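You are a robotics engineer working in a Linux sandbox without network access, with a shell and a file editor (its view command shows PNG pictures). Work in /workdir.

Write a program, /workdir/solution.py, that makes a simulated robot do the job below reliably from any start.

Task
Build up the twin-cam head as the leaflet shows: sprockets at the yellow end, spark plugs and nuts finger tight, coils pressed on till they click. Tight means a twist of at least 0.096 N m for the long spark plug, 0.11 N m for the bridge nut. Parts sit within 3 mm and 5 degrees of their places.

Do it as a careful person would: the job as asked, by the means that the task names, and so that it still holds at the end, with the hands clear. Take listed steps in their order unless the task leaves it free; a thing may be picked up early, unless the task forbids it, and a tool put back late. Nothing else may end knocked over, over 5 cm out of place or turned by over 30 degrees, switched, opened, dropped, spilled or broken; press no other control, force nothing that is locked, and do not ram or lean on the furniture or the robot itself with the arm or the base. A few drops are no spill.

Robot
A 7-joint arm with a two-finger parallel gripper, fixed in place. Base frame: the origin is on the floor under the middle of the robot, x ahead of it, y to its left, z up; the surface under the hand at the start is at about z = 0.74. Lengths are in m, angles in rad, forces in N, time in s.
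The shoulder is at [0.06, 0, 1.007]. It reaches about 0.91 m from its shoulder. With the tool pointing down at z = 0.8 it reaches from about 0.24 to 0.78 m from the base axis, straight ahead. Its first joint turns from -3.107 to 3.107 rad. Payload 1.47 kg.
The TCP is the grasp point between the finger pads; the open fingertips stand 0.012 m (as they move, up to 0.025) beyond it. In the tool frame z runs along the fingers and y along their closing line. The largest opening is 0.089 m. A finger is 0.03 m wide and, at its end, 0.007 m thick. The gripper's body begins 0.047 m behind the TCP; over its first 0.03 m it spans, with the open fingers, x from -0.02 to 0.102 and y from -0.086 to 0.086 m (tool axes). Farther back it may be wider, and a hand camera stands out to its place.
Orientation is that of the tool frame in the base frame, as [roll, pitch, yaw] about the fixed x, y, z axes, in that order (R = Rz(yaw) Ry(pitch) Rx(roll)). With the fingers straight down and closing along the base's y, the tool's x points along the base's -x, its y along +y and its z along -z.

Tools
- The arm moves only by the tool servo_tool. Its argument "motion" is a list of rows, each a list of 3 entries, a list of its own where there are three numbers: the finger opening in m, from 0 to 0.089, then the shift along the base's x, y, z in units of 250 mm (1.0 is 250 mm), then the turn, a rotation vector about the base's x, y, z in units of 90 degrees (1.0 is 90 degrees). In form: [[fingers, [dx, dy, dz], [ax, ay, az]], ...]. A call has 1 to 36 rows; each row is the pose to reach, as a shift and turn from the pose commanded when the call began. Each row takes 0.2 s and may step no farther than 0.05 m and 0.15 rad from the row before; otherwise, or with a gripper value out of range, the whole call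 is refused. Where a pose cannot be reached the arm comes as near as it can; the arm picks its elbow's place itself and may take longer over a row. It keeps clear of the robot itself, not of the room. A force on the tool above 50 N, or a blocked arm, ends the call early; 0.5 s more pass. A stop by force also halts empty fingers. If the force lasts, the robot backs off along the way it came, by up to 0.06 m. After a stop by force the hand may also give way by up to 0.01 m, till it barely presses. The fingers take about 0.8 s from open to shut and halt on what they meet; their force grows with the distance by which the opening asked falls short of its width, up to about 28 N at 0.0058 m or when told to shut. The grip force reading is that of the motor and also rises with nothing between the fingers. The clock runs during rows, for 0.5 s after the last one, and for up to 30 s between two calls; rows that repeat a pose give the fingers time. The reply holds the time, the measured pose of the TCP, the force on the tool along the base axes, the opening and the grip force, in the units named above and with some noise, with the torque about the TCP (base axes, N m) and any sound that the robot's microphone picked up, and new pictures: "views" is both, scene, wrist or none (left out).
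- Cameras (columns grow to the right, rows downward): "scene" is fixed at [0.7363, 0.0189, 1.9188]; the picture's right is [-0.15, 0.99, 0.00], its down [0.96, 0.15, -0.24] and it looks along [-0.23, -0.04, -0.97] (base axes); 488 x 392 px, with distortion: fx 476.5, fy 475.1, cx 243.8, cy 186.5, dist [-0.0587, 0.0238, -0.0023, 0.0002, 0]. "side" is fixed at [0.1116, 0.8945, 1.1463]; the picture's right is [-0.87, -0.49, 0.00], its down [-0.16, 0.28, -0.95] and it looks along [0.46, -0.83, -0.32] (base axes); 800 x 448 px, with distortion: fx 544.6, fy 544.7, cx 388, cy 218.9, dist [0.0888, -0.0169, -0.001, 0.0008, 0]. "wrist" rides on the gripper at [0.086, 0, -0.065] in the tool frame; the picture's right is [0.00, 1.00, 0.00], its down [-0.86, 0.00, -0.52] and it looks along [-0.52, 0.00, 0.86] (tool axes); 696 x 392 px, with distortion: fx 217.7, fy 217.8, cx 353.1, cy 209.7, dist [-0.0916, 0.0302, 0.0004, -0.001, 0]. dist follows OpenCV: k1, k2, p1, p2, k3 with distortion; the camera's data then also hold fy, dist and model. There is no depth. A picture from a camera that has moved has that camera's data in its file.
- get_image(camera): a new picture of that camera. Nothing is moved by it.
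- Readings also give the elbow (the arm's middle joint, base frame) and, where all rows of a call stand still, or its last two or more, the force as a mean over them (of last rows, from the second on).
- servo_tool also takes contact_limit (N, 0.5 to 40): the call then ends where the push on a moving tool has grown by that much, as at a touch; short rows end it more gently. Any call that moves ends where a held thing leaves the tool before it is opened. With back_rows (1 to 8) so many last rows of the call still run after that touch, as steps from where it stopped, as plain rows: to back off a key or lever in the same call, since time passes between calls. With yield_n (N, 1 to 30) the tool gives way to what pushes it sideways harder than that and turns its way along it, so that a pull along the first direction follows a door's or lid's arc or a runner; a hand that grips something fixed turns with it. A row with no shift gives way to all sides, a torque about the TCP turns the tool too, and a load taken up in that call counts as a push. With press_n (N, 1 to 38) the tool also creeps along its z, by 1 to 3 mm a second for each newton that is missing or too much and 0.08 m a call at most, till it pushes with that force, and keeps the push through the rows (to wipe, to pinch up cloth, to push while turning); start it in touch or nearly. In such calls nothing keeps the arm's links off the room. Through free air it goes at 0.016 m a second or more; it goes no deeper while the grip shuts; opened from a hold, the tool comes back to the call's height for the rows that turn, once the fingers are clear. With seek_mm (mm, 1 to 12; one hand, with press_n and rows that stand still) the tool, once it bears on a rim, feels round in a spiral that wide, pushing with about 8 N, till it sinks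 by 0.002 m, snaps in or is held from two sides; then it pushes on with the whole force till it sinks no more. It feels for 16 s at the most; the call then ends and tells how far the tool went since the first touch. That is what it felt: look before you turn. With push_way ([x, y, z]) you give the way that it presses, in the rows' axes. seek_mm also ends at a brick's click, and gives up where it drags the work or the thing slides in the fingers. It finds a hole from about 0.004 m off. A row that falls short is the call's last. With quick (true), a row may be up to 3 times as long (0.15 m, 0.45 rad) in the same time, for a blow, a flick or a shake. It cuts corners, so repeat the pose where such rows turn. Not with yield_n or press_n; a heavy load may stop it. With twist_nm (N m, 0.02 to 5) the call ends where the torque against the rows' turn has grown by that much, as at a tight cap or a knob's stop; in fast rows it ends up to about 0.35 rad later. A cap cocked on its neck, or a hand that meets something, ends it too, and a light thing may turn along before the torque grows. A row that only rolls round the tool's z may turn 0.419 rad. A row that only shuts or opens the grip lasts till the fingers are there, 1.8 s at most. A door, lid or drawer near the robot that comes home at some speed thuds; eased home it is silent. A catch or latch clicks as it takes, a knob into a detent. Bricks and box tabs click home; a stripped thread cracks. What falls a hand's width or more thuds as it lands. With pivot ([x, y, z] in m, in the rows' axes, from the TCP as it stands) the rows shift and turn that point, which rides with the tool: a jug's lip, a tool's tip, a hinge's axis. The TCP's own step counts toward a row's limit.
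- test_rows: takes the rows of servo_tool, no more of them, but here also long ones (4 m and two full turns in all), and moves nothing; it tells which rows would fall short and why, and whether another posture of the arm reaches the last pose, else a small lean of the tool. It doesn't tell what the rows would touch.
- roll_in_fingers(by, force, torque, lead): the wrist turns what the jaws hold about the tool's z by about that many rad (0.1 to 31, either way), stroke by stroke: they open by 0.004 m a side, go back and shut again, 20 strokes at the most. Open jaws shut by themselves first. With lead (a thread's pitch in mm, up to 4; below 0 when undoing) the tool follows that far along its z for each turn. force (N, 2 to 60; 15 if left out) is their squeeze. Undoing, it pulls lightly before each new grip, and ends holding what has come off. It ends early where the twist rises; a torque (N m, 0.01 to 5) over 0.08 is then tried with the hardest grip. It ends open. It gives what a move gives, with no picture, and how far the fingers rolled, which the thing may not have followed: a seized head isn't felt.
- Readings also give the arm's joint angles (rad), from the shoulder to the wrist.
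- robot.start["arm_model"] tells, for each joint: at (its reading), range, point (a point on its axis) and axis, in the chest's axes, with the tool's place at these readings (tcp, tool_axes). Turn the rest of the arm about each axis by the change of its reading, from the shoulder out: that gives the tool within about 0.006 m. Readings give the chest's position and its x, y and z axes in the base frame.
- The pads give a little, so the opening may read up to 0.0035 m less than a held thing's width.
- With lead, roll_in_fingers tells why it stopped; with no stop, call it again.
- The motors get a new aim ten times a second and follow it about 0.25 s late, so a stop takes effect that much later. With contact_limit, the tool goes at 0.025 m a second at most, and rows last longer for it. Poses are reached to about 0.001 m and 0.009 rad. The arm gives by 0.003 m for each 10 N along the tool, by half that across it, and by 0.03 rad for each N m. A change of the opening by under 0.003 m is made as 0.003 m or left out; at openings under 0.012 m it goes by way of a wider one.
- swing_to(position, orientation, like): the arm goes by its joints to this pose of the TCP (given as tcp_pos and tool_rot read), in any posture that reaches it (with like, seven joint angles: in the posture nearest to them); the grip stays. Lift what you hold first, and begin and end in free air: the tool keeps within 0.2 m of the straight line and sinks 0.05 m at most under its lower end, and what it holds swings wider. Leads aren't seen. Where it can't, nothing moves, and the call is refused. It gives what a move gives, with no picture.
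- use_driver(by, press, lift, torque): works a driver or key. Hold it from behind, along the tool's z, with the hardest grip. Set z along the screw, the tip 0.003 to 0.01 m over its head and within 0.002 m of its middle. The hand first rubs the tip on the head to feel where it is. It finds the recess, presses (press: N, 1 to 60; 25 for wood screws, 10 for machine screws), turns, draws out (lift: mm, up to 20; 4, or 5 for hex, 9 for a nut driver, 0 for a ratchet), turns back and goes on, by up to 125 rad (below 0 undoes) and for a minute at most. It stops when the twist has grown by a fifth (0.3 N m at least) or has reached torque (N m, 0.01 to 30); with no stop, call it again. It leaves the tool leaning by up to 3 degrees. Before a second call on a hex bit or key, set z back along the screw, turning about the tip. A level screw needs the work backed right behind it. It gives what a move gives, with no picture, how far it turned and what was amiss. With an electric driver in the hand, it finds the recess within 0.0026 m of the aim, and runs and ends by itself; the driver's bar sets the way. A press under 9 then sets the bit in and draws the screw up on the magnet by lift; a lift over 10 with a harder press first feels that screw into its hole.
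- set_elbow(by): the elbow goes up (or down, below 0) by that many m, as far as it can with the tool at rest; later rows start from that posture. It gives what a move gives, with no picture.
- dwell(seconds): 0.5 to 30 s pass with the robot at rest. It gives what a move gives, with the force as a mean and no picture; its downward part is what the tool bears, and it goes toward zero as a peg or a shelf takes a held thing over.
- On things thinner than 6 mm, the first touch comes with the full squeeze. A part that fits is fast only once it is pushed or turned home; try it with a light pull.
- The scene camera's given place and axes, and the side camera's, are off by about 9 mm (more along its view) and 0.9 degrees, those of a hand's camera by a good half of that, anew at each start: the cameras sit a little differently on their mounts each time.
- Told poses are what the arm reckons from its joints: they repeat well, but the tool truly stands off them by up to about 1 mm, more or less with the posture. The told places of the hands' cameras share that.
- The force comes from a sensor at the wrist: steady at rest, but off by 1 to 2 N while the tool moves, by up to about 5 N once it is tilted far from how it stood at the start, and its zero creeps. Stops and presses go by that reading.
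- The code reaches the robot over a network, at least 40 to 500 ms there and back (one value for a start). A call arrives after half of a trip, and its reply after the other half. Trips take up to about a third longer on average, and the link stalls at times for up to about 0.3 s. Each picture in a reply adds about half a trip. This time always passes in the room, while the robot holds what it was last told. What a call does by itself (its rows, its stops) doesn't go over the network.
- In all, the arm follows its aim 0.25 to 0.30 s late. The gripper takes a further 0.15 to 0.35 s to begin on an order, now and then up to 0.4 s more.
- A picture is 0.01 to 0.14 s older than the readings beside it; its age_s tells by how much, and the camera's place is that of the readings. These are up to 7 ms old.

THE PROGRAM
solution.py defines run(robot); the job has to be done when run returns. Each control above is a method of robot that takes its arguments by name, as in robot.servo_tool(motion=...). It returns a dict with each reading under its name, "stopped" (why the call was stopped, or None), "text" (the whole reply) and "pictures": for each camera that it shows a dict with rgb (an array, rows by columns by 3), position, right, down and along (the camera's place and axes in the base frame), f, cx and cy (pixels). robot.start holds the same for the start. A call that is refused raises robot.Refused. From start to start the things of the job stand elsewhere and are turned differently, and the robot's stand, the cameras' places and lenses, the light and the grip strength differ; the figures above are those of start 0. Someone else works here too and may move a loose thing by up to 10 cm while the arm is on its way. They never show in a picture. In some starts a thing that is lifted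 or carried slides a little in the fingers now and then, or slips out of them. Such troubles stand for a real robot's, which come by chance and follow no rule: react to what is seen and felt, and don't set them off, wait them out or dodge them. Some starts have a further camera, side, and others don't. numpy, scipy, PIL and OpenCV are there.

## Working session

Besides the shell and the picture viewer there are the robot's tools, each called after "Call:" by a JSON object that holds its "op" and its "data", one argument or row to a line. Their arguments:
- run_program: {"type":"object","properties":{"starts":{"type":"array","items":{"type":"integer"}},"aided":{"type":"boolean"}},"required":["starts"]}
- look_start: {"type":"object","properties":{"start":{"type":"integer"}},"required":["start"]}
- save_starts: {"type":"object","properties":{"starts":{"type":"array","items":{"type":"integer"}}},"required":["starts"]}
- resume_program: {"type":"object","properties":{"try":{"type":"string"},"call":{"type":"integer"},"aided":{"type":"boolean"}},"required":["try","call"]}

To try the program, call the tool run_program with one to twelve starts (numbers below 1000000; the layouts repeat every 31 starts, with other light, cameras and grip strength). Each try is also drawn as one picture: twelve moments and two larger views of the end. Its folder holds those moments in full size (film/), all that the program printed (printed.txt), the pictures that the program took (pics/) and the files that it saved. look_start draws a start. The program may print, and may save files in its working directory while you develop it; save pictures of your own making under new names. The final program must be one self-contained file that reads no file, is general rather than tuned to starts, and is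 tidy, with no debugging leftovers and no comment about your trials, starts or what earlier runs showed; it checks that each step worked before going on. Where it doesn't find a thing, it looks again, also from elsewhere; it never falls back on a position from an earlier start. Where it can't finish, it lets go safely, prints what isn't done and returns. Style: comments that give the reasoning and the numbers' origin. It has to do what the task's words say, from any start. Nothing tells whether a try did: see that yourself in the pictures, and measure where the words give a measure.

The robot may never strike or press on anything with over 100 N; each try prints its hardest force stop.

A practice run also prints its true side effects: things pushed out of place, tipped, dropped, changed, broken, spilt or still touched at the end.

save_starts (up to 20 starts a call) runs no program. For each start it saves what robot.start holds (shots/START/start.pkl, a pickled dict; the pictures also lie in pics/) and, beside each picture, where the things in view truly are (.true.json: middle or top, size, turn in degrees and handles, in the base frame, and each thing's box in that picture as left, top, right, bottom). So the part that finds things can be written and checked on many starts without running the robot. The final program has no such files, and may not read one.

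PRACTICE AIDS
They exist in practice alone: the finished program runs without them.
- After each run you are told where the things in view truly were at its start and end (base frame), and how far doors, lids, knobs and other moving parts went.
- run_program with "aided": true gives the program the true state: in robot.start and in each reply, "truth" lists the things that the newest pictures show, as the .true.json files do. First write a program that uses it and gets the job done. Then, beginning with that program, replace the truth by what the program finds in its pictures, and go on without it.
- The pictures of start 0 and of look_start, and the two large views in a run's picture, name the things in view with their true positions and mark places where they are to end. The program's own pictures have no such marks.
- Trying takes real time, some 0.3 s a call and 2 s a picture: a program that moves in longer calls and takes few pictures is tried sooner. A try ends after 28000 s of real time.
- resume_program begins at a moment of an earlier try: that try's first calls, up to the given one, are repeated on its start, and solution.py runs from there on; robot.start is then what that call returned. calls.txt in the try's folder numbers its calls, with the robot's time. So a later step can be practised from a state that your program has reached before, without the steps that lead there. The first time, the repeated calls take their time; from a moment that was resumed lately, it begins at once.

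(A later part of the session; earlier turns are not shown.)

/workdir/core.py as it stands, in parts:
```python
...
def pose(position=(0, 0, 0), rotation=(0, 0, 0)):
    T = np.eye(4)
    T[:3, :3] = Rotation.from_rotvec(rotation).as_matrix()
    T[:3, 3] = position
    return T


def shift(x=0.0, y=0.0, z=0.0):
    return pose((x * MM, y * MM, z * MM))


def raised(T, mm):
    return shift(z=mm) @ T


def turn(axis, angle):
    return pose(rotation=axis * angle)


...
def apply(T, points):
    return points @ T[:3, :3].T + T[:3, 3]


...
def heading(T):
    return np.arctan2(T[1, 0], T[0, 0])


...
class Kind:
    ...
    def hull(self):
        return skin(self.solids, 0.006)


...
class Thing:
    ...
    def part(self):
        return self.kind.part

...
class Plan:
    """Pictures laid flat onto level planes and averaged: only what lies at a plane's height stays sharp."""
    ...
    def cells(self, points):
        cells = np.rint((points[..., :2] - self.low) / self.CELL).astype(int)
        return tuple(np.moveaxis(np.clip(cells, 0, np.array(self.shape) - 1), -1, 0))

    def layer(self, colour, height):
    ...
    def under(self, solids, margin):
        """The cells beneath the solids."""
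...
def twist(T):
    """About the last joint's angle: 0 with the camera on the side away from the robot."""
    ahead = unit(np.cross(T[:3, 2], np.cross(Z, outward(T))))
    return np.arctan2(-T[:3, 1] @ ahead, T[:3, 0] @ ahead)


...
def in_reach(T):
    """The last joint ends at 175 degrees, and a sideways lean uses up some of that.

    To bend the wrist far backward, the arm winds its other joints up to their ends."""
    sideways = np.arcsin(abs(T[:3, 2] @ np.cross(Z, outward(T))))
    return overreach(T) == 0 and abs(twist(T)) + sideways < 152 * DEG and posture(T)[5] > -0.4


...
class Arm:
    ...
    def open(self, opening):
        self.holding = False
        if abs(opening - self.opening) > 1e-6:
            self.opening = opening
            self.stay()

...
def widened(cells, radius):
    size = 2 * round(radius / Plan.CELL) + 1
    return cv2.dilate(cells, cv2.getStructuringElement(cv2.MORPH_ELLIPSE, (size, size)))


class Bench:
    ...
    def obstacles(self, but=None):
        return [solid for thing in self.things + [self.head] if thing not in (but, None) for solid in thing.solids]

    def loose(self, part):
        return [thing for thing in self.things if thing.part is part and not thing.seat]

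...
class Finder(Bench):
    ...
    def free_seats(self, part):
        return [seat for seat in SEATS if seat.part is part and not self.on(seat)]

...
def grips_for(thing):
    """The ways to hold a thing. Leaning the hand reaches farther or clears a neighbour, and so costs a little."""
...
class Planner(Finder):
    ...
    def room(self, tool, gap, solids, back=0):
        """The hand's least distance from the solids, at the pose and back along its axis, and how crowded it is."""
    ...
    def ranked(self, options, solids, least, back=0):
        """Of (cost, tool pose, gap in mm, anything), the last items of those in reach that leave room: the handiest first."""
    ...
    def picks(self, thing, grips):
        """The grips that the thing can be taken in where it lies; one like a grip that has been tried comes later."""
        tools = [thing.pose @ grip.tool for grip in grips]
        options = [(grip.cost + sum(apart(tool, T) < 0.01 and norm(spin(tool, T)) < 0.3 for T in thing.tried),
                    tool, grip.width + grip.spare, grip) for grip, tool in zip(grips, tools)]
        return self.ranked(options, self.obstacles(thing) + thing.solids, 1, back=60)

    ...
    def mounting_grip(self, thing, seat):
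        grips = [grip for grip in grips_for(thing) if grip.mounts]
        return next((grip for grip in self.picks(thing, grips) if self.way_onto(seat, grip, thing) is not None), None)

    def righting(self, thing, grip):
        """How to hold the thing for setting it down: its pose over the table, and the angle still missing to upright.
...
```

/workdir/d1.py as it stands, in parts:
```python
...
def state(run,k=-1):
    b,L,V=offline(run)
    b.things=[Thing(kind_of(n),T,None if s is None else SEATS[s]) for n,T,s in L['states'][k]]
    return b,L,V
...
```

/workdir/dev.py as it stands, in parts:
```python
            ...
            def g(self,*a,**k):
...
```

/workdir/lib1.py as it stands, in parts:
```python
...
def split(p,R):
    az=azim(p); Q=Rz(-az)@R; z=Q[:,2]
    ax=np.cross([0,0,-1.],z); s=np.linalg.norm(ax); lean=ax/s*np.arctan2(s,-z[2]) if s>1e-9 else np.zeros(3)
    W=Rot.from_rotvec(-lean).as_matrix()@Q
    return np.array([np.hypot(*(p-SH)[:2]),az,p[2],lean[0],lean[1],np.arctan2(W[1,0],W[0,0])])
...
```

```bash
cd /workdir; cat src/d_arm.py src/e_bench.py
```

```text
# ---------------------------------------------------------------- the arm

SHOULDER = np.array([0.06, 0.0, 1.007])
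UPPER_ARM, FOREARM, REACH = 0.298, 0.351, 0.91      # lengths are from the robot's arm model
WRIST_BEHIND, WRIST_BESIDE = 0.247, 0.076           # from the TCP and the tool's axis
CAMERA = pose((0.0865, 0, -0.065), Y * -31.1 * DEG) @ turn(Z, np.pi / 2)      # in the tool frame


def outward(T):
    return unit((T[:3, 3] - SHOULDER) * (1, 1, 0))


def bearing(T):
    return np.arctan2(T[1, 3] - SHOULDER[1], T[0, 3] - SHOULDER[0])


def twist(T):
    """About the last joint's angle: 0 with the camera on the side away from the robot."""
    ahead = unit(np.cross(T[:3, 2], np.cross(Z, outward(T))))
    return np.arctan2(-T[:3, 1] @ ahead, T[:3, 0] @ ahead)


def wrist(T):
    """From the shoulder to the wrist joint."""
    return T[:3, 3] - SHOULDER - WRIST_BEHIND * T[:3, 2] + WRIST_BESIDE * unit(np.cross(np.cross(Z, outward(T)), T[:3, 2]))


def overreach(T):
    """1 if the pose is too far out, -1 if the elbow would fold back toward the post behind the robot, else 0."""
    x, y, z = apply(inv(T), SHOULDER)       # at full stretch the wrist joint lies on the shoulder's side of the hand
    if np.hypot(z + WRIST_BEHIND, np.hypot(x, y) - WRIST_BESIDE) > UPPER_ARM + FOREARM - 0.011:
        return 1
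    span = wrist(T)
    return -int(span @ outward(T) < 0.1 + 0.5 * max(span[2], 0))


def posture(T):
    """Joint angles with the elbow straight above the line from shoulder to wrist (law of cosines)."""
    span, out = wrist(T), outward(T)
    length, slope = norm(span), np.arctan2(span @ out, span[2])
    at_shoulder, at_wrist = (np.arccos(np.clip((a * a + length ** 2 - b * b) / (2 * a * length), -1, 1))
                             for a, b in ((UPPER_ARM, FOREARM), (FOREARM, UPPER_ARM)))
    second, fourth = slope - at_shoulder - 0.177, at_shoulder + at_wrist + 0.4      # both links are cranked
    sixth = np.arctan2(T[:3, 2] @ out, T[2, 2]) % (2 * np.pi) - second - fourth
    return [float(q) for q in (np.arctan2(span[1], span[0]), second, 0, fourth, 0, sixth, twist(T))]


def arm_points(T):
    """Points along the underside of the wrist joint and the forearm, which come low when the hand leans outward."""
    second = posture(T)[1] + 0.177
    elbow = UPPER_ARM * (np.sin(second) * outward(T) + np.cos(second) * Z)
    beside = np.cross(Z, outward(T))
    return np.vstack([SHOULDER + np.linspace(wrist(T), elbow, 8) + offset
                      for offset in (-0.055 * Z, 0.07 * beside - 0.03 * Z, -0.07 * beside - 0.03 * Z)])


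def in_reach(T):
    """The last joint ends at 175 degrees, and a sideways lean uses up some of that.

    To bend the wrist far backward, the arm winds its other joints up to their ends."""
    sideways = np.arcsin(abs(T[:3, 2] @ np.cross(Z, outward(T))))
    return overreach(T) == 0 and abs(twist(T)) + sideways < 152 * DEG and posture(T)[5] > -0.4


def within_reach(T):
    """The pose, drawn in or out no more than the reach asks."""
    for _ in range(60):
        if not overreach(T):
            break
        T = pose(-0.005 * overreach(T) * outward(T)) @ T
    return T


def climb(T, height):
    """Waypoints from T up to a height, as straight as the reach allows."""
    path = [T]
    while path[-1][2, 3] < height - 1e-6:
        path.append(within_reach(raised(path[-1], min(40, (height - path[-1][2, 3]) / MM))))
    return path


def about_base(angle):
    return pose(SHOULDER) @ turn(Z, angle) @ pose(-SHOULDER)


def untwisted(T):
    """The pose with the first and the last joint at 0."""
    return about_base(-bearing(T)) @ T @ turn(Z, -twist(T))


def blend(A, B, share, first_joint):
    """A pose between A and B as the joints pass it, which is never across the last joint's end."""
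    return (about_base(first_joint) @ between(untwisted(A), untwisted(B), share)
            @ turn(Z, twist(A) + share * (twist(B) - twist(A))))


def arc(A, B):
    """Waypoints from A to B, round the base."""
    steps = apart(A, B) / 0.035, abs(twist(B) - twist(A)) / 0.25, norm(spin(untwisted(A), untwisted(B))) / 0.12
    return [blend(A, B, s, bearing(A) + s * (bearing(B) - bearing(A))) for s in np.linspace(0, 1, int(max(steps)) + 2)[1:]]


class Arm:
    """The robot's controls, with poses as matrices. Rows are steps from the measured pose, which takes out sag."""

    def __init__(self, robot):
        self.robot, self.eye = robot, Eye()
        self.opening = OPEN         # as asked for
        self.holding = False
        self.heard = ""
        self.note(robot.start)

    def note(self, reply):
        self.reply, self.gap = reply, reply["finger_gap"]
        self.tool = pose(reply["tcp_pos"], Rotation.from_euler("xyz", reply["tool_rot"]).as_rotvec())
        self.heard += "".join(line for line in reply["text"].splitlines() if line.startswith("heard"))
        if self.holding and (self.gap < 0.004 or "left the tool" in reply["text"]):
            self.holding = False
            raise Trouble("it slipped out of the fingers")
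        return reply["stopped"]

    def call(self, control, **arguments):
        """Returns why the call was stopped, if it was."""
        try:
            return self.note(getattr(self.robot, control)(**arguments))
        except self.robot.Refused as refusal:
            raise Short(str(refusal)) from None

    def send(self, poses, origin, openings=None, **options):
        openings = openings or [self.opening] * len(poses)
        rows = [[float(opening), ((T[:3, 3] - origin[:3, 3]) / 0.25).tolist(), (spin(origin, T) / (np.pi / 2)).tolist()]
                for opening, T in zip(openings, poses)]
        self.opening = openings[-1]
        return self.call("servo_tool", motion=rows, **options)

    def stay(self, rows=1, **options):
        return self.send([self.tool] * rows, self.tool, **options)

    def rows_along(self, waypoints, speed):
        poses = [self.tool]
        for target in waypoints:
            start = poses[-1]
            count = int(max(apart(start, target) / (0.2 * speed), norm(spin(start, target)) / 0.13)) + 1
            poses += [between(start, target, i / count) for i in range(1, count + 1)]
        return poses

    def move(self, *waypoints, speed=0.2, look=False):
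        """Goes through free air; anything that ends it early is trouble. May return a picture from the end."""
        poses = self.rows_along(waypoints, speed) + [waypoints[-1]]
        for i in range(0, len(poses) - 1, 22):
            views = "wrist" if look and i + 23 >= len(poses) else "none"
            stopped = self.send(poses[i + 1:i + 23], poses[i], views=views)
            if stopped:
                raise Trouble(stopped)
            if "out of reach" in self.reply["text"]:
                raise Short("the arm fell short")
        return self.view() if look else None

    def rise(self, height):
        """Goes up. A wrist that has wandered to a joint's end does not follow rows, and is unwound by a swing."""
        path = climb(self.tool, height)
        if len(path) > 1:
            try:
                self.move(*path[1:])
            except Short:
                self.swing(path[-1])

    def back_off(self):
        """Draws the fingers back along themselves, and then up."""
        clear = within_reach(self.tool @ shift(z=-30))
        with suppress(Short):
            self.move(*climb(clear, self.tool[2, 3] + 0.07), speed=0.12)

    def settle(self, target):
        """Goes to the pose and takes out what the arm misses it by."""
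        for _ in range(3):
            if apart(self.tool, target) < 0.0003 and norm(spin(self.tool, target)) < 0.004:
                break
            self.move(target, speed=0.08)

    def feel(self, *waypoints, force=5):
        """Creeps along the waypoints; tells whether it touched something on the way.

        Steel meeting steel gives a blow of about 2 N for each mm/s."""
        poses = self.rows_along(waypoints, 0.018)
        return bool(self.send(poses[:0:-(1 + len(poses) // 36)][::-1], self.tool, contact_limit=force))

    def swing(self, target):
        """Goes by the joints, into the upright elbow posture: a long run of rows lets the elbow wander."""
        where = dict(position=target[:3, 3].tolist(), orientation=Rotation.from_matrix(target[:3, :3]).as_euler("xyz").tolist())
        for wish in (dict(like=posture(target)), {}):
            with suppress(Short):
                stopped = self.call("swing_to", **where, **wish)
                if stopped:
                    raise Trouble(stopped)
                return
        self.move(*arc(self.tool, target))

    def open(self, opening):
        self.holding = False
        if abs(opening - self.opening) > 1e-6:
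            self.opening = opening
            self.stay()

    def shut(self):
        self.open(0.0)
        self.holding = self.gap > 0.004

    def view(self):
        return View(self.reply["pictures"]["wrist"], self.tool, self.gap, self.eye)

    def look(self):
        self.stay(views="wrist")
        return self.view()


# ---------------------------------------------------------------- the bench: what lies where, and how to get there

def aimed(point, direction, range_, roll):
    """The tool pose whose camera looks at the point from the given direction."""
    camera = pose(point + range_ * direction)
    right = unit(np.cross(outward(camera), direction))
    camera[:3, :3] = np.c_[right, np.cross(-direction, right), -direction]
    return camera @ turn(Z, roll) @ inv(CAMERA)


def widened(cells, radius):
    size = 2 * round(radius / Plan.CELL) + 1
    return cv2.dilate(cells, cv2.getStructuringElement(cv2.MORPH_ELLIPSE, (size, size)))


class Bench:
    def __init__(self, arm):
        self.arm = arm
        self.table = 0.74           # as told, till the head's deck has been measured
        self.head = None
        self.things = []            # all but the head and the thing in the hand
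        self.carried = None         # points on the thing in the hand, in the tool frame
        self.plan = self.mat = None

    def obstacles(self, but=None):
        return [solid for thing in self.things + [self.head] if thing not in (but, None) for solid in thing.solids]

    def loose(self, part):
        return [thing for thing in self.things if thing.part is part and not thing.seat]

    def on(self, seat):
        return next((thing for thing in self.things if thing.seat is seat), None)

    def is_clear(self, path, margin):
        points = np.vstack([*hand_points(round(self.arm.gap / MM))] + ([] if self.carried is None else [self.carried]))[::3]
        solids = self.obstacles() + [box((0, 2000), (-2000, 2000), (0, self.table / MM))]
        return all(distance(apply(T, points), solids, margin).min() >= margin for T in path)

    def travel(self, target):
        """Goes the direct way where that is short and clear, else up, across by the joints, and down."""
        arm = self.arm
        direct = arc(arm.tool, target)
        wandered = max(abs(arm.reply["joint angles"][k]) for k in (2, 4)) > 1       # both are 0 with the elbow upright
        if apart(arm.tool, target) < 0.22 and not wandered and not any(map(overreach, direct)) and self.is_clear(direct, 0.012):
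            with suppress(Short):
                return arm.move(*direct)
        # At 0.29 m over the table all but the leaflet is passed; go higher till that is too.
        for height in self.table + np.arange(0.29, 0.46, 0.04):
            up, down = climb(arm.tool, height), climb(target, height)[::-1]
            if self.is_clear(arc(up[-1], down[0]), 0.03):
                break
        arm.rise(height)
        arm.swing(down[0])
        if len(down) > 1:
            arm.move(*down[1:], speed=0.15)

    def relief(self, but=None):
        """How high (m over the table) things stand on each cell of the plan."""
        points = skin(self.obstacles(but), 0.003)
        tops = np.zeros(self.plan.shape, np.float32)
        np.maximum.at(tops, self.plan.cells(points), points[:, 2] - self.table)
        return widened(tops, Plan.CELL)

    def sunk(self, points, tops):
        """By how much the points would have to rise to rest on the relief."""
        return np.max(tops[self.plan.cells(points)] + self.table - points[:, 2])

    def route(self, start, goal, tops):
        """The way over the table along which a fall does least harm: over open mat, and onto the head from its nearest side."""
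        step = 6
        radius = norm(self.plan.grid - SHOULDER[:2], axis=-1)
        risk = (1 + 100 * widened(tops, 0.025) + 30 * np.maximum(widened(tops, 0.11) - 0.07, 0)
                + 20 * widened(np.float32(~self.mat), 0.06) + 10 * ((radius < 0.3) | (radius > 0.68)))[::step, ::step]
        index = np.arange(risk.size).reshape(risk.shape)
        pairs = [(index[1:], index[:-1], 1), (index[:, 1:], index[:, :-1], 1),
                 (index[1:, 1:], index[:-1, :-1], 2 ** 0.5), (index[1:, :-1], index[:-1, 1:], 2 ** 0.5)]
        a, b, length = np.hstack([np.broadcast_arrays(a.ravel(), b.ravel(), length) for a, b, length in pairs])
        a, b = a.astype(int), b.astype(int)
        graph = sparse.csr_matrix((length * (risk.flat[a] + risk.flat[b]), (a, b)), (risk.size, risk.size))
        first, last = index[tuple(cells // step for cells in self.plan.cells(np.array([start, goal])))]
        toward_goal = dijkstra(graph, directed=False, indices=last, return_predecessors=True)[1]
        nodes = [first]
        while nodes[-1] != last:
            nodes.append(toward_goal[nodes[-1]])
        corners = ndimage.gaussian_filter1d(self.plan.grid[::step, ::step].reshape(-1, 2)[nodes], 1.5, axis=0, mode="nearest")
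        return np.vstack([start[:2], corners[2:-2], goal[:2]])

    def carry(self, target):
        """Takes the held thing to the pose just over whatever is beneath, so that it has not far to fall if it slips.

        Returns a picture from there."""
        arm, tops = self.arm, self.relief()
        start, centre = arm.tool, self.carried.mean(0)
        corners = self.route(apply(start, centre), apply(target, centre), tops)
        run = np.r_[0, np.cumsum(norm(np.diff(corners, axis=0), axis=1))] + 1e-9 * np.arange(len(corners))
        turning = abs(twist(target) - twist(start)) + norm(spin(*map(untwisted, (start, target))))
        shares = np.linspace(0, 1, int(max(run[-1] / 0.028, turning / 0.1)) + 2)
        tops, points = widened(tops, 0.01), np.vstack([*hand_points(round(arm.gap / MM)), self.carried])
        path, heights = [], []
        for share in shares:
            x, y = (np.interp(share * run[-1], run, corners[:, k]) for k in (0, 1))
            T = blend(start, target, share, np.arctan2(y - SHOULDER[1], x - SHOULDER[0]))
            T[:3, 3] += (x, y, self.table) - apply(T, centre)
            path.append(T)
            heights.append(T[2, 3] + self.sunk(apply(T, points), tops) + 0.014)
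        heights[0], heights[-1] = max(heights[0], start[2, 3]), max(heights[-1], target[2, 3])
        # The arm cuts corners, so each rise is kept for a step longer and left by a slope.
        reach = np.abs(shares[:, None] - shares) * (len(shares) - 1)
        heights = np.max(heights - 0.045 * np.maximum(reach - 1, 0), axis=1)
        path = [within_reach(raised(T, (height - T[2, 3]) / MM)) for T, height in zip(path, heights)]
        with suppress(Short):
            arm.move(*climb(start, heights[0]), speed=0.15)
            return arm.move(*path, target, look=True)
        self.travel(target)
        return arm.look()

    def look_at(self, point, wanted=Z, range_=0.19):
        """A picture of the point, from as near the wanted direction as there is reach, room and a free line of sight."""
        self.arm.open(OPEN)
        directions = [Z] + [np.array([np.sin(t) * np.cos(a), np.sin(t) * np.sin(a), np.cos(t)])
                            for t in np.array([14, 28, 42]) * DEG for a in np.arange(12) * 30 * DEG]
        options = sorted(product(directions, (1, 1.25, 1.5, 1.9), (0, 1, -1)),
                         key=lambda o: norm(o[0] - unit(wanted)) + 0.7 * o[1] + 0.1 * abs(o[2]))
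        for direction, farther, roll in options:
            T = aimed(point, direction, range_ * farther, roll)
            sight = point + direction * np.arange(0.045, range_, 0.01)[:, None]
            if in_reach(T) and distance(sight, self.obstacles()).min() > 0.006 and self.is_clear([T], 0.025):
                self.travel(T)
                return self.arm.look()
        raise Trouble("there is no place to look from")

    def sweep(self, offset=0):
        """Pictures of the whole table, from two arcs round the robot; the hand stays above the leaflet's top."""
        self.arm.open(OPEN)
        side = 1 if self.arm.tool[1, 3] > 0 else -1
        views = []
        for radius, lean, bearings in ((0.58, 0, (56, 28, 0, -28, -56)), (0.48, 14, (-60, -30, 0, 30, 60))):
            for angle in (side * np.array(bearings) + offset) * DEG:
                out = np.array([np.cos(angle), np.sin(angle), 0])
                camera = (SHOULDER + radius * out) * (1, 1, 0) + (self.table + 0.41) * Z
                self.travel(aimed(camera, unit(Z + np.tan(lean * DEG) * out), 0, 0))
                views.append(self.arm.look())
        return views

    def lay_out(self, views):
        """The plan of the table, and the mat in it: the convex hull of the largest green area."""
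        self.plan = Plan(views, self.table, (0.05, -0.9), (1.15, 0.9))
        green = cv2.morphologyEx((self.plan.layer("green", 0) > 0.6).astype(np.uint8), cv2.MORPH_OPEN, np.ones((5, 5), np.uint8))
        outlines = cv2.findContours(green, cv2.RETR_EXTERNAL, cv2.CHAIN_APPROX_SIMPLE)[0]
        if not outlines:
            raise Trouble("the table is not in sight")
        self.mat = cv2.fillConvexPoly(0 * green, cv2.convexHull(max(outlines, key=cv2.contourArea)), 1) > 0

    def find_head(self, views):
        """The head's pose from the one picture that shows it best: that does not need the pictures to agree."""
        matches = [match for view in views
                   for match in Plan([view], self.table, view.camera[:2, 3] - 0.3, view.camera[:2, 3] + 0.3).match(HEAD, most=1)]
        if not matches:
            raise Trouble("the head is not in sight")
        return max(matches, key=lambda match: match[0])[1]

    def calibrate(self, far_views):
        """Learns how the camera sits by turning the hand over the head, whose bores make a fine target."""
        arm, T = self.arm, self.find_head(far_views)
        self.head = Thing(HEAD, T)
        views = []
        for angle in np.array([135, 45, -45, -135]) * DEG:
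            self.travel(pose(T[:3, 3] + 0.13 * Z, Z * (bearing(T) + angle)) @ DOWN)
            views.append(arm.look())
        # The mount is off by up to a centimetre, too much for edges: first make each picture's own match agree.
        bores = np.c_[BORES, np.zeros(8)] * MM
        seen = [(view, view.project(apply(found @ turn(Z, np.pi * (found[:3, 0] @ T[:3, 0] < 0)), bores))) for view in views
                for _, found in Plan([view], self.table, T[:2, 3] - 0.16, T[:2, 3] + 0.16).match(HEAD, most=1)]

        def moved(x):
            return nudged(T, np.r_[x[6:8], 0, 0, 0, x[8]])

        x = least_squares(lambda x: np.concatenate([x / np.repeat([0.004, 0.008, 0.03], 3)] + [
            (view.project(apply(moved(x), bores), nudged(view.told, x[:6])) - uv).ravel() / 3 for view, uv in seen]),
            np.zeros(9), loss="soft_l1", x_scale=0.01).x
        arm.eye.error = x[:6]
        T, _ = fit(HEAD, moved(x), views, start=5, calibrate=True)
        # With upright fingers a high camera looks just like a low deck; pictures with a leaning hand tell them apart.
        for roll in (-1.6, 0, 1.6):
            self.travel(aimed(T[:3, 3], Z, 0.22, roll))
            views.append(arm.look())
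        views += [view for view in far_views if norm((view.camera[:3, 3] - T[:3, 3])[:2]) < 0.3]
        arm.eye.doubt = 0.004
        T, share = fit(HEAD, T, views, loose=(5, 5, 10, 0, 0, 3), start=4, calibrate=True)
        self.table = T[2, 3] - DECK * MM
        if share < 0.5:
            raise Trouble("the camera could not be calibrated")
        self.head.pose = self.yellow_end_first(T, far_views)

    def yellow_end_first(self, T, views):
        """The head's pattern is the same both ways round; the yellow patch on one corner's sides decides."""
        faces = [(np.array([(103, y, z) for y in range(-78, -60, 4) for z in range(-40, -14, 4)]) * MM, X),
                 (np.array([(x, -83, z) for x in range(80, 100, 4) for z in range(-40, -14, 4)]) * MM, -Y)]

        def yellow(T):
            return max([0] + [view.colour("brass", view.project(apply(T, points))[None]).mean()
                              for view in views for points, normal in faces
                              if unit(apply(inv(T), view.camera[:3, 3]) - points[0]) @ normal > 0.2])

        ends = [T, T @ turn(Z, np.pi)]
        for end in ends + [None]:
            first, second = sorted(ends, key=yellow, reverse=True)
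            if yellow(first) > yellow(second) + 0.3:
                return first
            if end is not None:
                views = views + [self.look_at(apply(end, np.array([0.11, -0.09, -0.02])), end[:3, :3] @ (1, -1, 1.5), 0.25)]
        raise Trouble("the yellow end is not in sight")

    def take_stock(self, views):
        """Finds every loose thing in the pictures, large ones first, so that their details are not taken for small ones."""
        self.lay_out(views)
        plan, self.things = self.plan, []
        free = self.mat & ~plan.under(self.head.solids, 0.004) & (norm(plan.grid - SHOULDER[:2], axis=-1) < REACH)
        for kind in (LEAFLET, TRAY, CRADLE, RACK):
            taken = plan.under([solid for thing in self.things for solid in thing.solids], 0)
            self.things += [Thing(kind, T) for _, T in plan.match(kind, free & ~taken)[:1]]
        free &= ~plan.under([s for thing in self.things if thing.kind is LEAFLET for s in thing.solids], 0)
        for part, kinds in LOOKS.items():
            matches = []
            for kind in kinds:
                for score, T in plan.match(kind, free):
                    nearest = sorted(views, key=lambda view: apart(view.camera, T))[:4]
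                    T, share = fit(kind, T, nearest, axes=Thing(kind, T).level, obstacles=self.obstacles())
                    if part is COIL:
                        T = turned_to_connector(T, nearest)
                    matches.append((score + share * (len(kinds) > 1), Thing(kind, T)))
            chosen = []
            for _, thing in sorted(matches, key=lambda match: -match[0]):
                core = skin(thing.solids[:1], 0.01)
                if len(chosen) < part.count and all(distance(core, other.solids).min() > -0.003 for other in chosen):
                    chosen.append(thing)
                    free &= ~plan.under(thing.solids, 0.004)
            self.things += chosen

    def survey(self):
        """Where something is not found in the first round of pictures, more are taken from in between."""
        views = []
        for offset in (0, 14, -7):
            with suppress(Trouble):
                views += self.sweep(offset)
                if self.plan is None:
                    self.calibrate(views)
                self.take_stock(views)
                if offset or all(len(self.loose(part)) == part.count for part in LOOKS):
                    return
        raise Missing("the head was not found")
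```

```bash
cd /workdir; cat src/e_finder.py; cat d8.py; cat d1.py
```

```text
# ---------------------------------------------------------------- looking closely, and looking again

class Finder(Bench):
    def __init__(self, arm):
        super().__init__(arm)
        self.overview = None        # of the head, as it was after the last finished step

    def is_over_head(self, thing):
        return np.all(np.abs((inv(self.head.pose) @ thing.pose)[:2, 3]) < (0.105, 0.085))

    def is_buried(self, thing):
        return self.is_over_head(thing) and thing.pose[2, 3] < self.head.pose[2, 3] - 0.006

    def look_over(self):
        """A picture of the whole head; it shows too whether the work has nudged it."""
        view = self.look_at(self.head.pose[:3, 3], range_=0.24)
        T, share = fit(HEAD, self.head.pose, [view], loose=(2, 2, 0.3, 0, 0, 1), obstacles=self.obstacles(self.head), start=3)
        if share > 0.6 and np.abs(apply(T, HEAD.hull) - apply(self.head.pose, HEAD.hull)).max() > 0.0015:
            for thing in self.things:
                if thing.seat:
                    thing.pose = T @ inv(self.head.pose) @ thing.pose
            self.head.pose = T
        return view

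    def look_round(self, thing, angles):
        """Pictures from 35 degrees off the vertical, at these angles from the thing's length."""
        range_ = 0.15 + 0.25 * np.ptp(thing.part.hull, axis=0).max()
        first = bearing(thing.pose) if thing.stands else heading(thing.level)
        return [self.look_at(thing.pose[:3, 3], turn(Z, first + angle * DEG)[:3, :3] @ (0.7, 0, 1), range_) for angle in angles]

    def matched(self, guess, thing, views, start, loose=None):
        """How well the thing's edges match once a guess of it has been moved onto them, and the guess after that."""
        T, share = fit(guess.kind, guess.pose, views, loose, guess.level, self.obstacles(thing), start=start)
        return share, Thing(guess.kind, T)

    def adopt(self, thing, found, views):
        """Takes over what was found, and makes out what edges don't tell: where a sprocket or a connector is."""
        thing.kind, thing.pose = found.kind, found.pose
        if thing.part in CAMSHAFTS:
            thing.pose = turned_to_sprocket(thing.pose, views)
        if thing.part is COIL:
            thing.pose = turned_to_connector(thing.pose, views)
            if thing.stands:
                thing.kind = STANDING_COIL
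                for start in (4, 2):
                    thing.pose = self.matched(thing, thing, views, start, (3, 3, 3, 1, 1, 10))[1].pose

    def locate(self, thing):
        """Finds the thing anew, as somebody may have moved it, and returns the close pictures."""
        views = [self.look_at(thing.pose[:3, 3], range_=0.22 if thing.part in CAMSHAFTS else 0.18)]
        if not thing.kind.stances:
            if thing.kind.loose[2] > 1:     # it may lie on something: look from both sides for its height and slope
                views += self.look_round(thing, (90, -90))
            share, found = self.matched(thing, thing, views, 8)
            if share > 0.6:
                self.adopt(thing, found, views)
                return views
        return self.examine(thing, views)

    def rested(self, thing, tops):
        """The thing lowered onto what is beneath it, at the slope that lets it sink deepest."""
        slopes = (0,) if thing.stands else np.arange(-30, 31, 3) * DEG
        poses = [thing.level @ turn(Y, slope) @ inv(thing.level) @ thing.pose for slope in slopes]
        poses = [raised(T, self.sunk(apply(T, thing.part.hull), tops) / MM) for T in poses]
        return Thing(thing.kind, min(poses, key=lambda T: T[2, 3]))

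    def examine(self, thing, views, is_known=True):
        """Looks at the thing from all round, and tries every way in which it may have come to rest.

        Where it is known or seated, it gets some credit. Edges that are not the thing's match by 0.45 at the most,
        save an empty bore's, which look like a tappet sunk deep into the deck."""
        part, kind = thing.part, FALLEN[thing.part]
        place = next(iter(self.sightings(part, views[:1], thing)), thing)
        views = views + self.look_round(place, (30, 150, -90)[len(views) // 3:])
        tops = self.relief(thing)
        # Without a pattern's match, only a piece of a long thing may have been seen.
        slides = (0, -14, 14, -28, 28) if place is thing and not is_known and part not in (TAPPET, NUT) else (0,)
        guesses = [(0, self.rested(Thing(kind, pose(place.pose[:3, 3], Z * heading(place.level)) @ shift(x) @ stance), tops))
                   for stance in kind.stances for x in slides]
        guesses += [(0, Thing(kind, seen.pose)) for seen in self.sightings(part, views, thing)[:2]] + [(0.1, thing)] * is_known
        guesses += [(0.1, Thing(kind, self.head.pose @ seat.pose)) for seat in self.free_seats(part)
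                    if norm((self.head.pose @ seat.pose - thing.pose)[:2, 3]) < 0.02]
        results = [(*self.matched(guess, thing, views, 8), credit) for credit, guess in guesses]
        share, found, credit = max([(0, thing, 0)] + [result for result in results if not self.is_buried(result[1])],
                                   key=lambda result: result[0] + result[2])
        if share + credit < 0.45 or any(apart(found.pose, other.pose) < 0.008 for other in self.things
                                        if other.part is part and other is not thing):
            raise Gone(thing)
        if part in (TAPPET, NUT, BRIDGE) and found.level[2, 2] > 0.97:
            found = self.flattened(found, thing, views, share, tops)
        if part is TAPPET and (found.stands or not is_known):
            found.pose = turned_to_shim(found.pose, views)
        elif part is TAPPET and found.axis @ thing.axis < 0:
            found.pose = found.pose @ UPSIDE_DOWN
        self.adopt(thing, found, views)
        thing.share = share
        thing.seat = next((seat for seat in self.free_seats(part) if self.sits(thing, seat)), None)
        return views

    def flattened(self, found, thing, views, share, tops):
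        """Short edges tell a tilt only to some 7 degrees, so a thing that matches about as well on a face stands on it."""
        if found.part is not BRIDGE and not found.stands:
            return found
        level = found.level
        flat = Thing(found.kind, pose(level[:3, 3], Z * heading(level)) @ inv(level) @ found.pose)
        depth = self.sunk(apply(flat.pose, flat.part.hull), 0 * tops)
        is_on_table = depth > -0.004
        flat.kind = replace(flat.kind, loose=(5, 5, 0.4 if is_on_table else 3, 0, 0, 3 * (found.part is BRIDGE)))
        flat.pose = raised(flat.pose, is_on_table * depth / MM)
        flat_share, flat = self.matched(flat, thing, views, 3)
        return flat if flat_share > share - 0.1 else found

    def free_seats(self, part):
        return [seat for seat in SEATS if seat.part is part and not self.on(seat)]

    def sits(self, thing, seat):
        """Its bore, studs or bearings hold a thing to its place and let it sink no lower, so this need only tell in from out."""
        goal = self.head.pose @ seat.pose
        off = min(norm(spin(thing.pose, goal @ turn(Z, angle * DEG))) for angle in seat.turns)
        step = (thing.pose - goal)[:3, 3]
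        return norm(step[:2]) < 0.003 and -0.005 < step[2] < 0.003 and off < 15 * DEG

    def sightings(self, part, views, near=None):
        """What looks like the part and is not known as something else, the best match first; near a thing, or anywhere in reach.

        It may lie on a fixture, but more likely on the table."""
        if near:
            centre, radius = near.pose[:2, 3], 0.045
            plan = Plan(views, self.table, centre - 0.2, centre + 0.2)
        else:
            centre, radius = SHOULDER[:2], REACH
            cameras = np.array([view.camera[:2, 3] for view in views])
            plan = Plan(views, self.table, cameras.min(0) - 0.4, cameras.max(0) + 0.4)
        known = [solid for thing in self.things + [self.head] if thing is not near and thing.kind not in (TRAY, CRADLE, RACK)
                 for solid in thing.solids]
        free = ((widened(np.uint8(self.mat), 0.02)[self.plan.cells(plan.grid)] > 0) & ~plan.under(known, 0.002)
                & (norm(plan.grid - centre, axis=-1) < radius))
        matches = [(score - 0.002 * lift, Thing(kind, T)) for kind in LOOKS[part] for lift in (0, 12, 24, 36)
                   for score, T in plan.match(replace(kind, least=0.6 * kind.least), free, lift, most=4)]
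        found = []
        for _, thing in sorted(matches, key=lambda match: -match[0]):
            if all(thing.kind is not other.kind or norm((thing.pose - other.pose)[:2, 3]) > 0.02 for other in found):
                found.append(thing)
        return found

    def changes(self, part):
        """What has come onto the head since its last overview: grey on grey shows only against the older picture."""
        centre, view = self.head.pose[:2, 3], self.look_over()
        plans = [Plan([v], self.table, centre - 0.16, centre + 0.16) for v in (self.overview, view)]
        change = 0
        for colour in ("light", "blue"):
            old, new = (np.log(plan.layer(colour, DECK) + 0.05) for plan in plans)
            new -= np.median(new - old)
            change = np.maximum(change, np.maximum(new - widened(old, Plan.CELL), -widened(-old, Plan.CELL) - new))
        labels, count = ndimage.label(widened(np.uint8(change > 0.2), 0.004))
        blobs = sorted((plans[0].grid[labels == i + 1] for i in range(count)), key=len, reverse=True)
        tops, things = self.relief(), []
        for blob in blobs[:3]:
            middle, (length, width), angle = cv2.minAreaRect(np.float32(blob / MM))
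            # The blob lies where the line of sight meets the deck; the thing, where that line comes down on something.
            ray = np.linspace(view.camera[:3, 3], (*np.multiply(middle, MM), self.table + DECK * MM), 120)
            ray = np.vstack([ray, ray[1:] + ray[-1] - ray[0]])
            point = ray[np.argmax(ray[:, 2] < self.table + tops[self.plan.cells(ray)] + 0.01)]
            things += [Thing(FALLEN[part], pose(point, Z * (angle + 90 * (width > length)) * DEG) @ FALLEN[part].stances[0])]
        return things

    def suspects(self, part, last):
        """Rounds of looking for where a missing thing may be, from the likeliest place on."""
        def round_the_head():
            corners = [apply(self.head.pose, np.array([x, y, -DECK]) * MM) for x, y in product(both(130), both(110))]
            return [self.look_at(at, unit(at - self.head.pose[:3, 3]) + 1.5 * Z, 0.28) for at in corners]

        if last and self.is_over_head(last):
            yield lambda: [self.rested(last, self.relief())]
            yield lambda: self.changes(part)
        if last:
            yield lambda: self.sightings(part, [self.look_at(np.r_[last.pose[:2, 3], self.table], range_=0.33)])
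        yield lambda: self.sightings(part, self.sweep())
        yield lambda: self.changes(part)
        yield lambda: self.sightings(part, round_the_head())
        yield lambda: self.sightings(part, self.sweep(14))

    def search(self, part, last=None):
        """Looks for a missing thing, given how it was last seen; tells whether it turned up.

        In the open a thing's edges match by 0.6 or more. Less will do only if nothing better is seen anywhere."""
        examined, doubtful = [], []
        for look in self.suspects(part, last):
            suspects = []
            with suppress(Trouble):
                suspects = [thing for thing in look() if all(apart(thing.pose, T) > 0.008 for T in examined)]
            for thing in suspects[:3]:
                examined.append(thing.pose)
                self.things.append(thing)
                with suppress(Trouble):
                    self.examine(thing, [self.look_at(thing.pose[:3, 3], range_=0.2)], is_known=False)
                    if thing.share > 0.57:
                        return True
                    doubtful.append(thing)
                self.things.remove(thing)
        self.things += sorted(doubtful, key=lambda thing: thing.share)[-1:]
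        return bool(doubtful)
from d1 import *
run=sys.argv[1]; part=getattr(core,sys.argv[2])
b,L,V=state(run); seat=b.free_seats(part)[0]
print(run,'head',b.head.pose[:3,3])
for t in b.things:
    if not t.seat: print('  ',show(t))
for th in b.loose(part):
    grips=[replace(g,cost=g.cost+b.righting(th,g)[1]/(10*DEG)) for g in grips_for(th)]
    for g in islice(b.picks(th,grips),10):
        T=th.pose@g.tool; w=b.way_aside(th,g,seat)
        print('hand',np.round(T[:3,2],2),'twist',round(twist(T)/DEG),'mounts',g.mounts,'cost',round(g.cost,2),'onto',b.way_onto(seat,g,th) is not None,'aside',None if w is None else w[:3,3])
im=np.dstack([b.plan.layer('blue',0),b.plan.layer('light',0),b.plan.layer('light',0)])*255; im[~b.mat]*=.4; im[b.plan.under(b.obstacles(),0),2]=255
cv2.imwrite('v/a.png',np.uint8(np.clip(im,0,255))[::-1,::-1])
from dev import *
import collections
def state(run,k=-1):
    b,L,V=offline(run)
    b.things=[Thing(kind_of(n),T,None if s is None else SEATS[s]) for n,T,s in L['states'][k]]
    return b,L,V
if __name__=='__main__':
  for run,part,si in (('022_start4',BRIDGE,13),('022_start6',TAPPET,9)):
    b,L,V=state(run)
    print(run,'head',b.head.pose[:3,3],heading(b.head.pose)/DEG)
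    for t in b.things:
        if not t.seat: print('  ',show(t))
    th=b.loose(part)[0]
    G=grips_for(th)
    c=collections.Counter()
    for g in G:
        T=th.pose@g.tool
        r=(in_reach(T),in_reach(raised(T,40)),in_reach(T@shift(z=-60)))
        gap=b.room(T,g.width+g.spare,b.obstacles(th)+th.solids,60)[0] if all(r) else None
        c[r]+=1
        if all(r): print('   hand',np.round(T[:3,2],2),'twist',round(twist(T)/DEG),'mounts',g.mounts,'gap',round(gap*1000,1),'cost',round(g.cost,2))
    print(c)
```

```bash
cd /workdir; cat > d14.py <<'E'
from d1 import *
run=sys.argv[1]; part=getattr(core,sys.argv[2])
b,L,V=state(run); seat=b.free_seats(part)[0]
self=b
for thing in b.loose(part):
    grips=[replace(g,cost=g.cost+b.righting(thing,g)[1]/(10*DEG)) for g in grips_for(thing)]
    for grip in islice(b.picks(thing,grips),10):
        T=thing.pose@grip.tool
        print('hand',np.round(T[:3,2],2),'twist',round(twist(T)/DEG),grip.spare)
        held, missing = self.righting(thing, grip)
        print('missing',missing/DEG, (held@grip.tool)[:3,2])
        solids = self.obstacles(thing)
        taken = (widened(np.uint8(~self.mat), 0.02) > 0) | self.plan.under(solids, 0)
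        free = cv2.distanceTransform(np.uint8(~taken), cv2.DIST_L2, 3) * Plan.CELL
        facing = heading(held @ grip.tool @ DOWN)
        goals = []
        for radius, angle, yaw in product(range(340, 761, 30), range(-66, 67, 3), range(-135, 136, 15)):
            goal = pose(SHOULDER * (1, 1, 0) + self.table * Z, Z * angle * DEG) @ shift(x=radius) @ turn(Z, yaw * DEG - facing) @ held
            margin = free[self.plan.cells(apply(goal, thing.part.hull[::3]))].min()
            if margin>0.018: goals.append((radius,angle,yaw,goal))
        print(len(goals))
        c=collections.Counter(); c2=collections.Counter();c3=collections.Counter()
        for r,a,y,goal in goals:
            tool=goal@grip.tool
            if in_reach(tool) and in_reach(raised(tool,40)) and in_reach(tool@shift(z=-60)):
                c[y]+=1
                if any(self.ranked([(0, goal @ grip.tool, grip.width + grip.spare, True)], solids, 8, back=60)):
                    c2[y]+=1
                else: c3[round(self.room(tool,grip.width+grip.spare,solids,60)[0],2)]+=1
        print(c,c2,c3)
E
time python3 d14.py 024_start17 EXHAUST
```

```text
hand [ 0.46 -0.58 -0.67] twist 42 8
missing 0.12282676430608158 [ 0.6891  0.284  -0.6667]
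100
Counter({-75: 10, -60: 9, -105: 7, -45: 4, -90: 3, 30: 2, 60: 1, 15: 1, -30: 1}) Counter({-75: 6, -60: 4, 60: 1, 30: 1}) Counter({np.float64(0.01): 9, np.float64(-0.01): 7, np.float64(0.0): 6, np.float64(-0.02): 2, np.float64(-0.04): 1, np.float64(-0.03): 1})
real	0m19.401s
user	0m22.797s
sys	0m0.725s
```

```bash
cd /workdir; cat >> d14.py <<'E'
im=np.dstack([b.plan.layer('blue',0),b.plan.layer('light',0),b.plan.layer('light',0)])*255; im[free<=0.018]*=.5; im[b.plan.under(b.obstacles(),0),2]=255
r=norm(b.plan.grid-SHOULDER[:2],axis=-1)
for R in (.34,.52,.7): im[np.abs(r-R)<.001]=255
cv2.imwrite('v/a.png',np.uint8(np.clip(im,0,255))[::-1,::-1])
E
python3 d14.py 024_start17 EXHAUST >/dev/null
```

```text
(no output)
```

View /workdir/v/a.png

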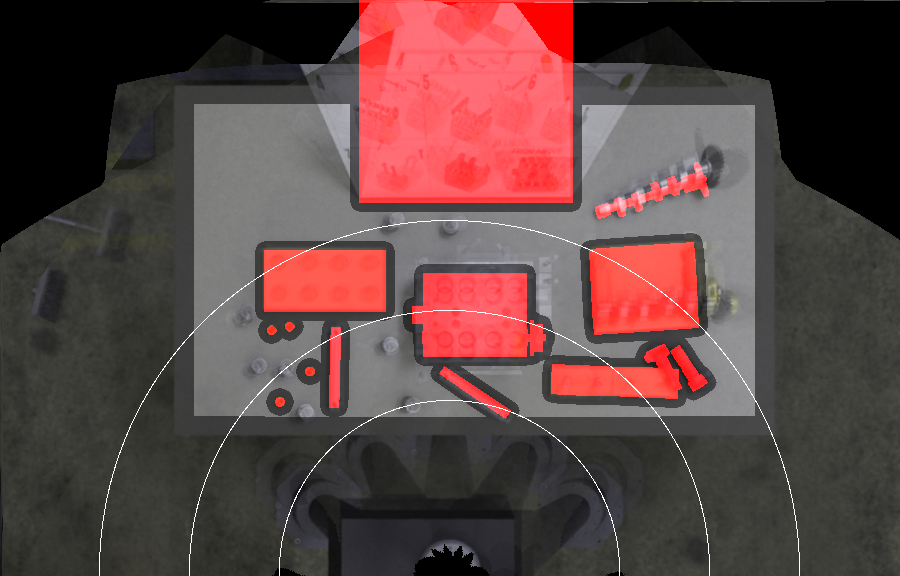

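```bash
cd /workdir; cat > d15.py <<'E'
exec(open('d14.py').read().split("        c=collections")[0])
for r,a,y,goal in goals:
    if any(self.ranked([(0, goal @ grip.tool, grip.width + grip.spare, True)], solids, 4, back=60)):
        there=Thing(thing.kind,goal)
        m=self.mounting_grip(there,seat); p=next(self.picks(there,grips_for(there)),None)
        print(r,a,y,np.round(goal[:2,3],3),round(heading(goal)/DEG),'room',round(self.room(goal@grip.tool,grip.width+grip.spare,solids,60)[0]*1000),'mount',m is not None,'pick',p and round(p.cost,2),'now',round(grip.cost,2))
E
time python3 d15.py 024_start17 EXHAUST
```

```text
hand [ 0.46 -0.58 -0.67] twist 42 8
missing 0.12282676430608158 [ 0.6891  0.284  -0.6667]
100
550 42 60 [0.469 0.368] 119 room 12 mount True pick 0.0 now 4.23
640 45 -75 [0.513 0.453] -13 room 12 mount True pick 0.0 now 4.23
640 48 -75 [0.488 0.476] -10 room 12 mount True pick 0.0 now 4.23
670 45 -75 [0.534 0.474] -13 room 12 mount True pick 0.0 now 4.23
700 -9 -105 [ 0.751 -0.11 ] -97 room 8 mount True pick 0.5 now 4.23
700 39 -60 [0.604 0.441] -4 room 7 mount True pick 0.0 now 4.23
700 42 -75 [0.58  0.468] -16 room 12 mount True pick 0.0 now 4.23
700 42 -60 [0.58  0.468] -1 room 12 mount True pick 0.0 now 4.23
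730 -51 30 [ 0.519 -0.567] -4 room 12 mount True pick 0.0 now 4.23
730 36 -75 [0.651 0.429] -22 room 7 mount True pick 0.5 now 4.23
730 36 -60 [0.651 0.429] -7 room 7 mount True pick 0.0 now 4.23
730 36 -45 [0.651 0.429] 8 room 7 mount True pick 0.0 now 4.23
730 39 -75 [0.627 0.459] -19 room 12 mount True pick 0.5 now 4.23
730 39 -60 [0.627 0.459] -4 room 12 mount True pick 0.0 now 4.23
760 33 -90 [0.697 0.414] -40 room 6 mount True pick 0.5 now 4.23
760 33 -75 [0.697 0.414] -25 room 7 mount True pick 0.5 now 4.23
760 33 -60 [0.697 0.414] -10 room 6 mount True pick 0.5 now 4.23
760 36 -75 [0.675 0.447] -22 room 12 mount True pick 0.5 now 4.23
760 36 -60 [0.675 0.447] -7 room 10 mount True pick 0.5 now 4.23
760 36 -45 [0.675 0.447] 8 room 7 mount True pick 1.2 now 4.23
760 39 -60 [0.651 0.478] -4 room 12 mount True pick 0.5 now 4.23
real	0m25.535s
user	0m28.830s
sys	0m0.744s
```

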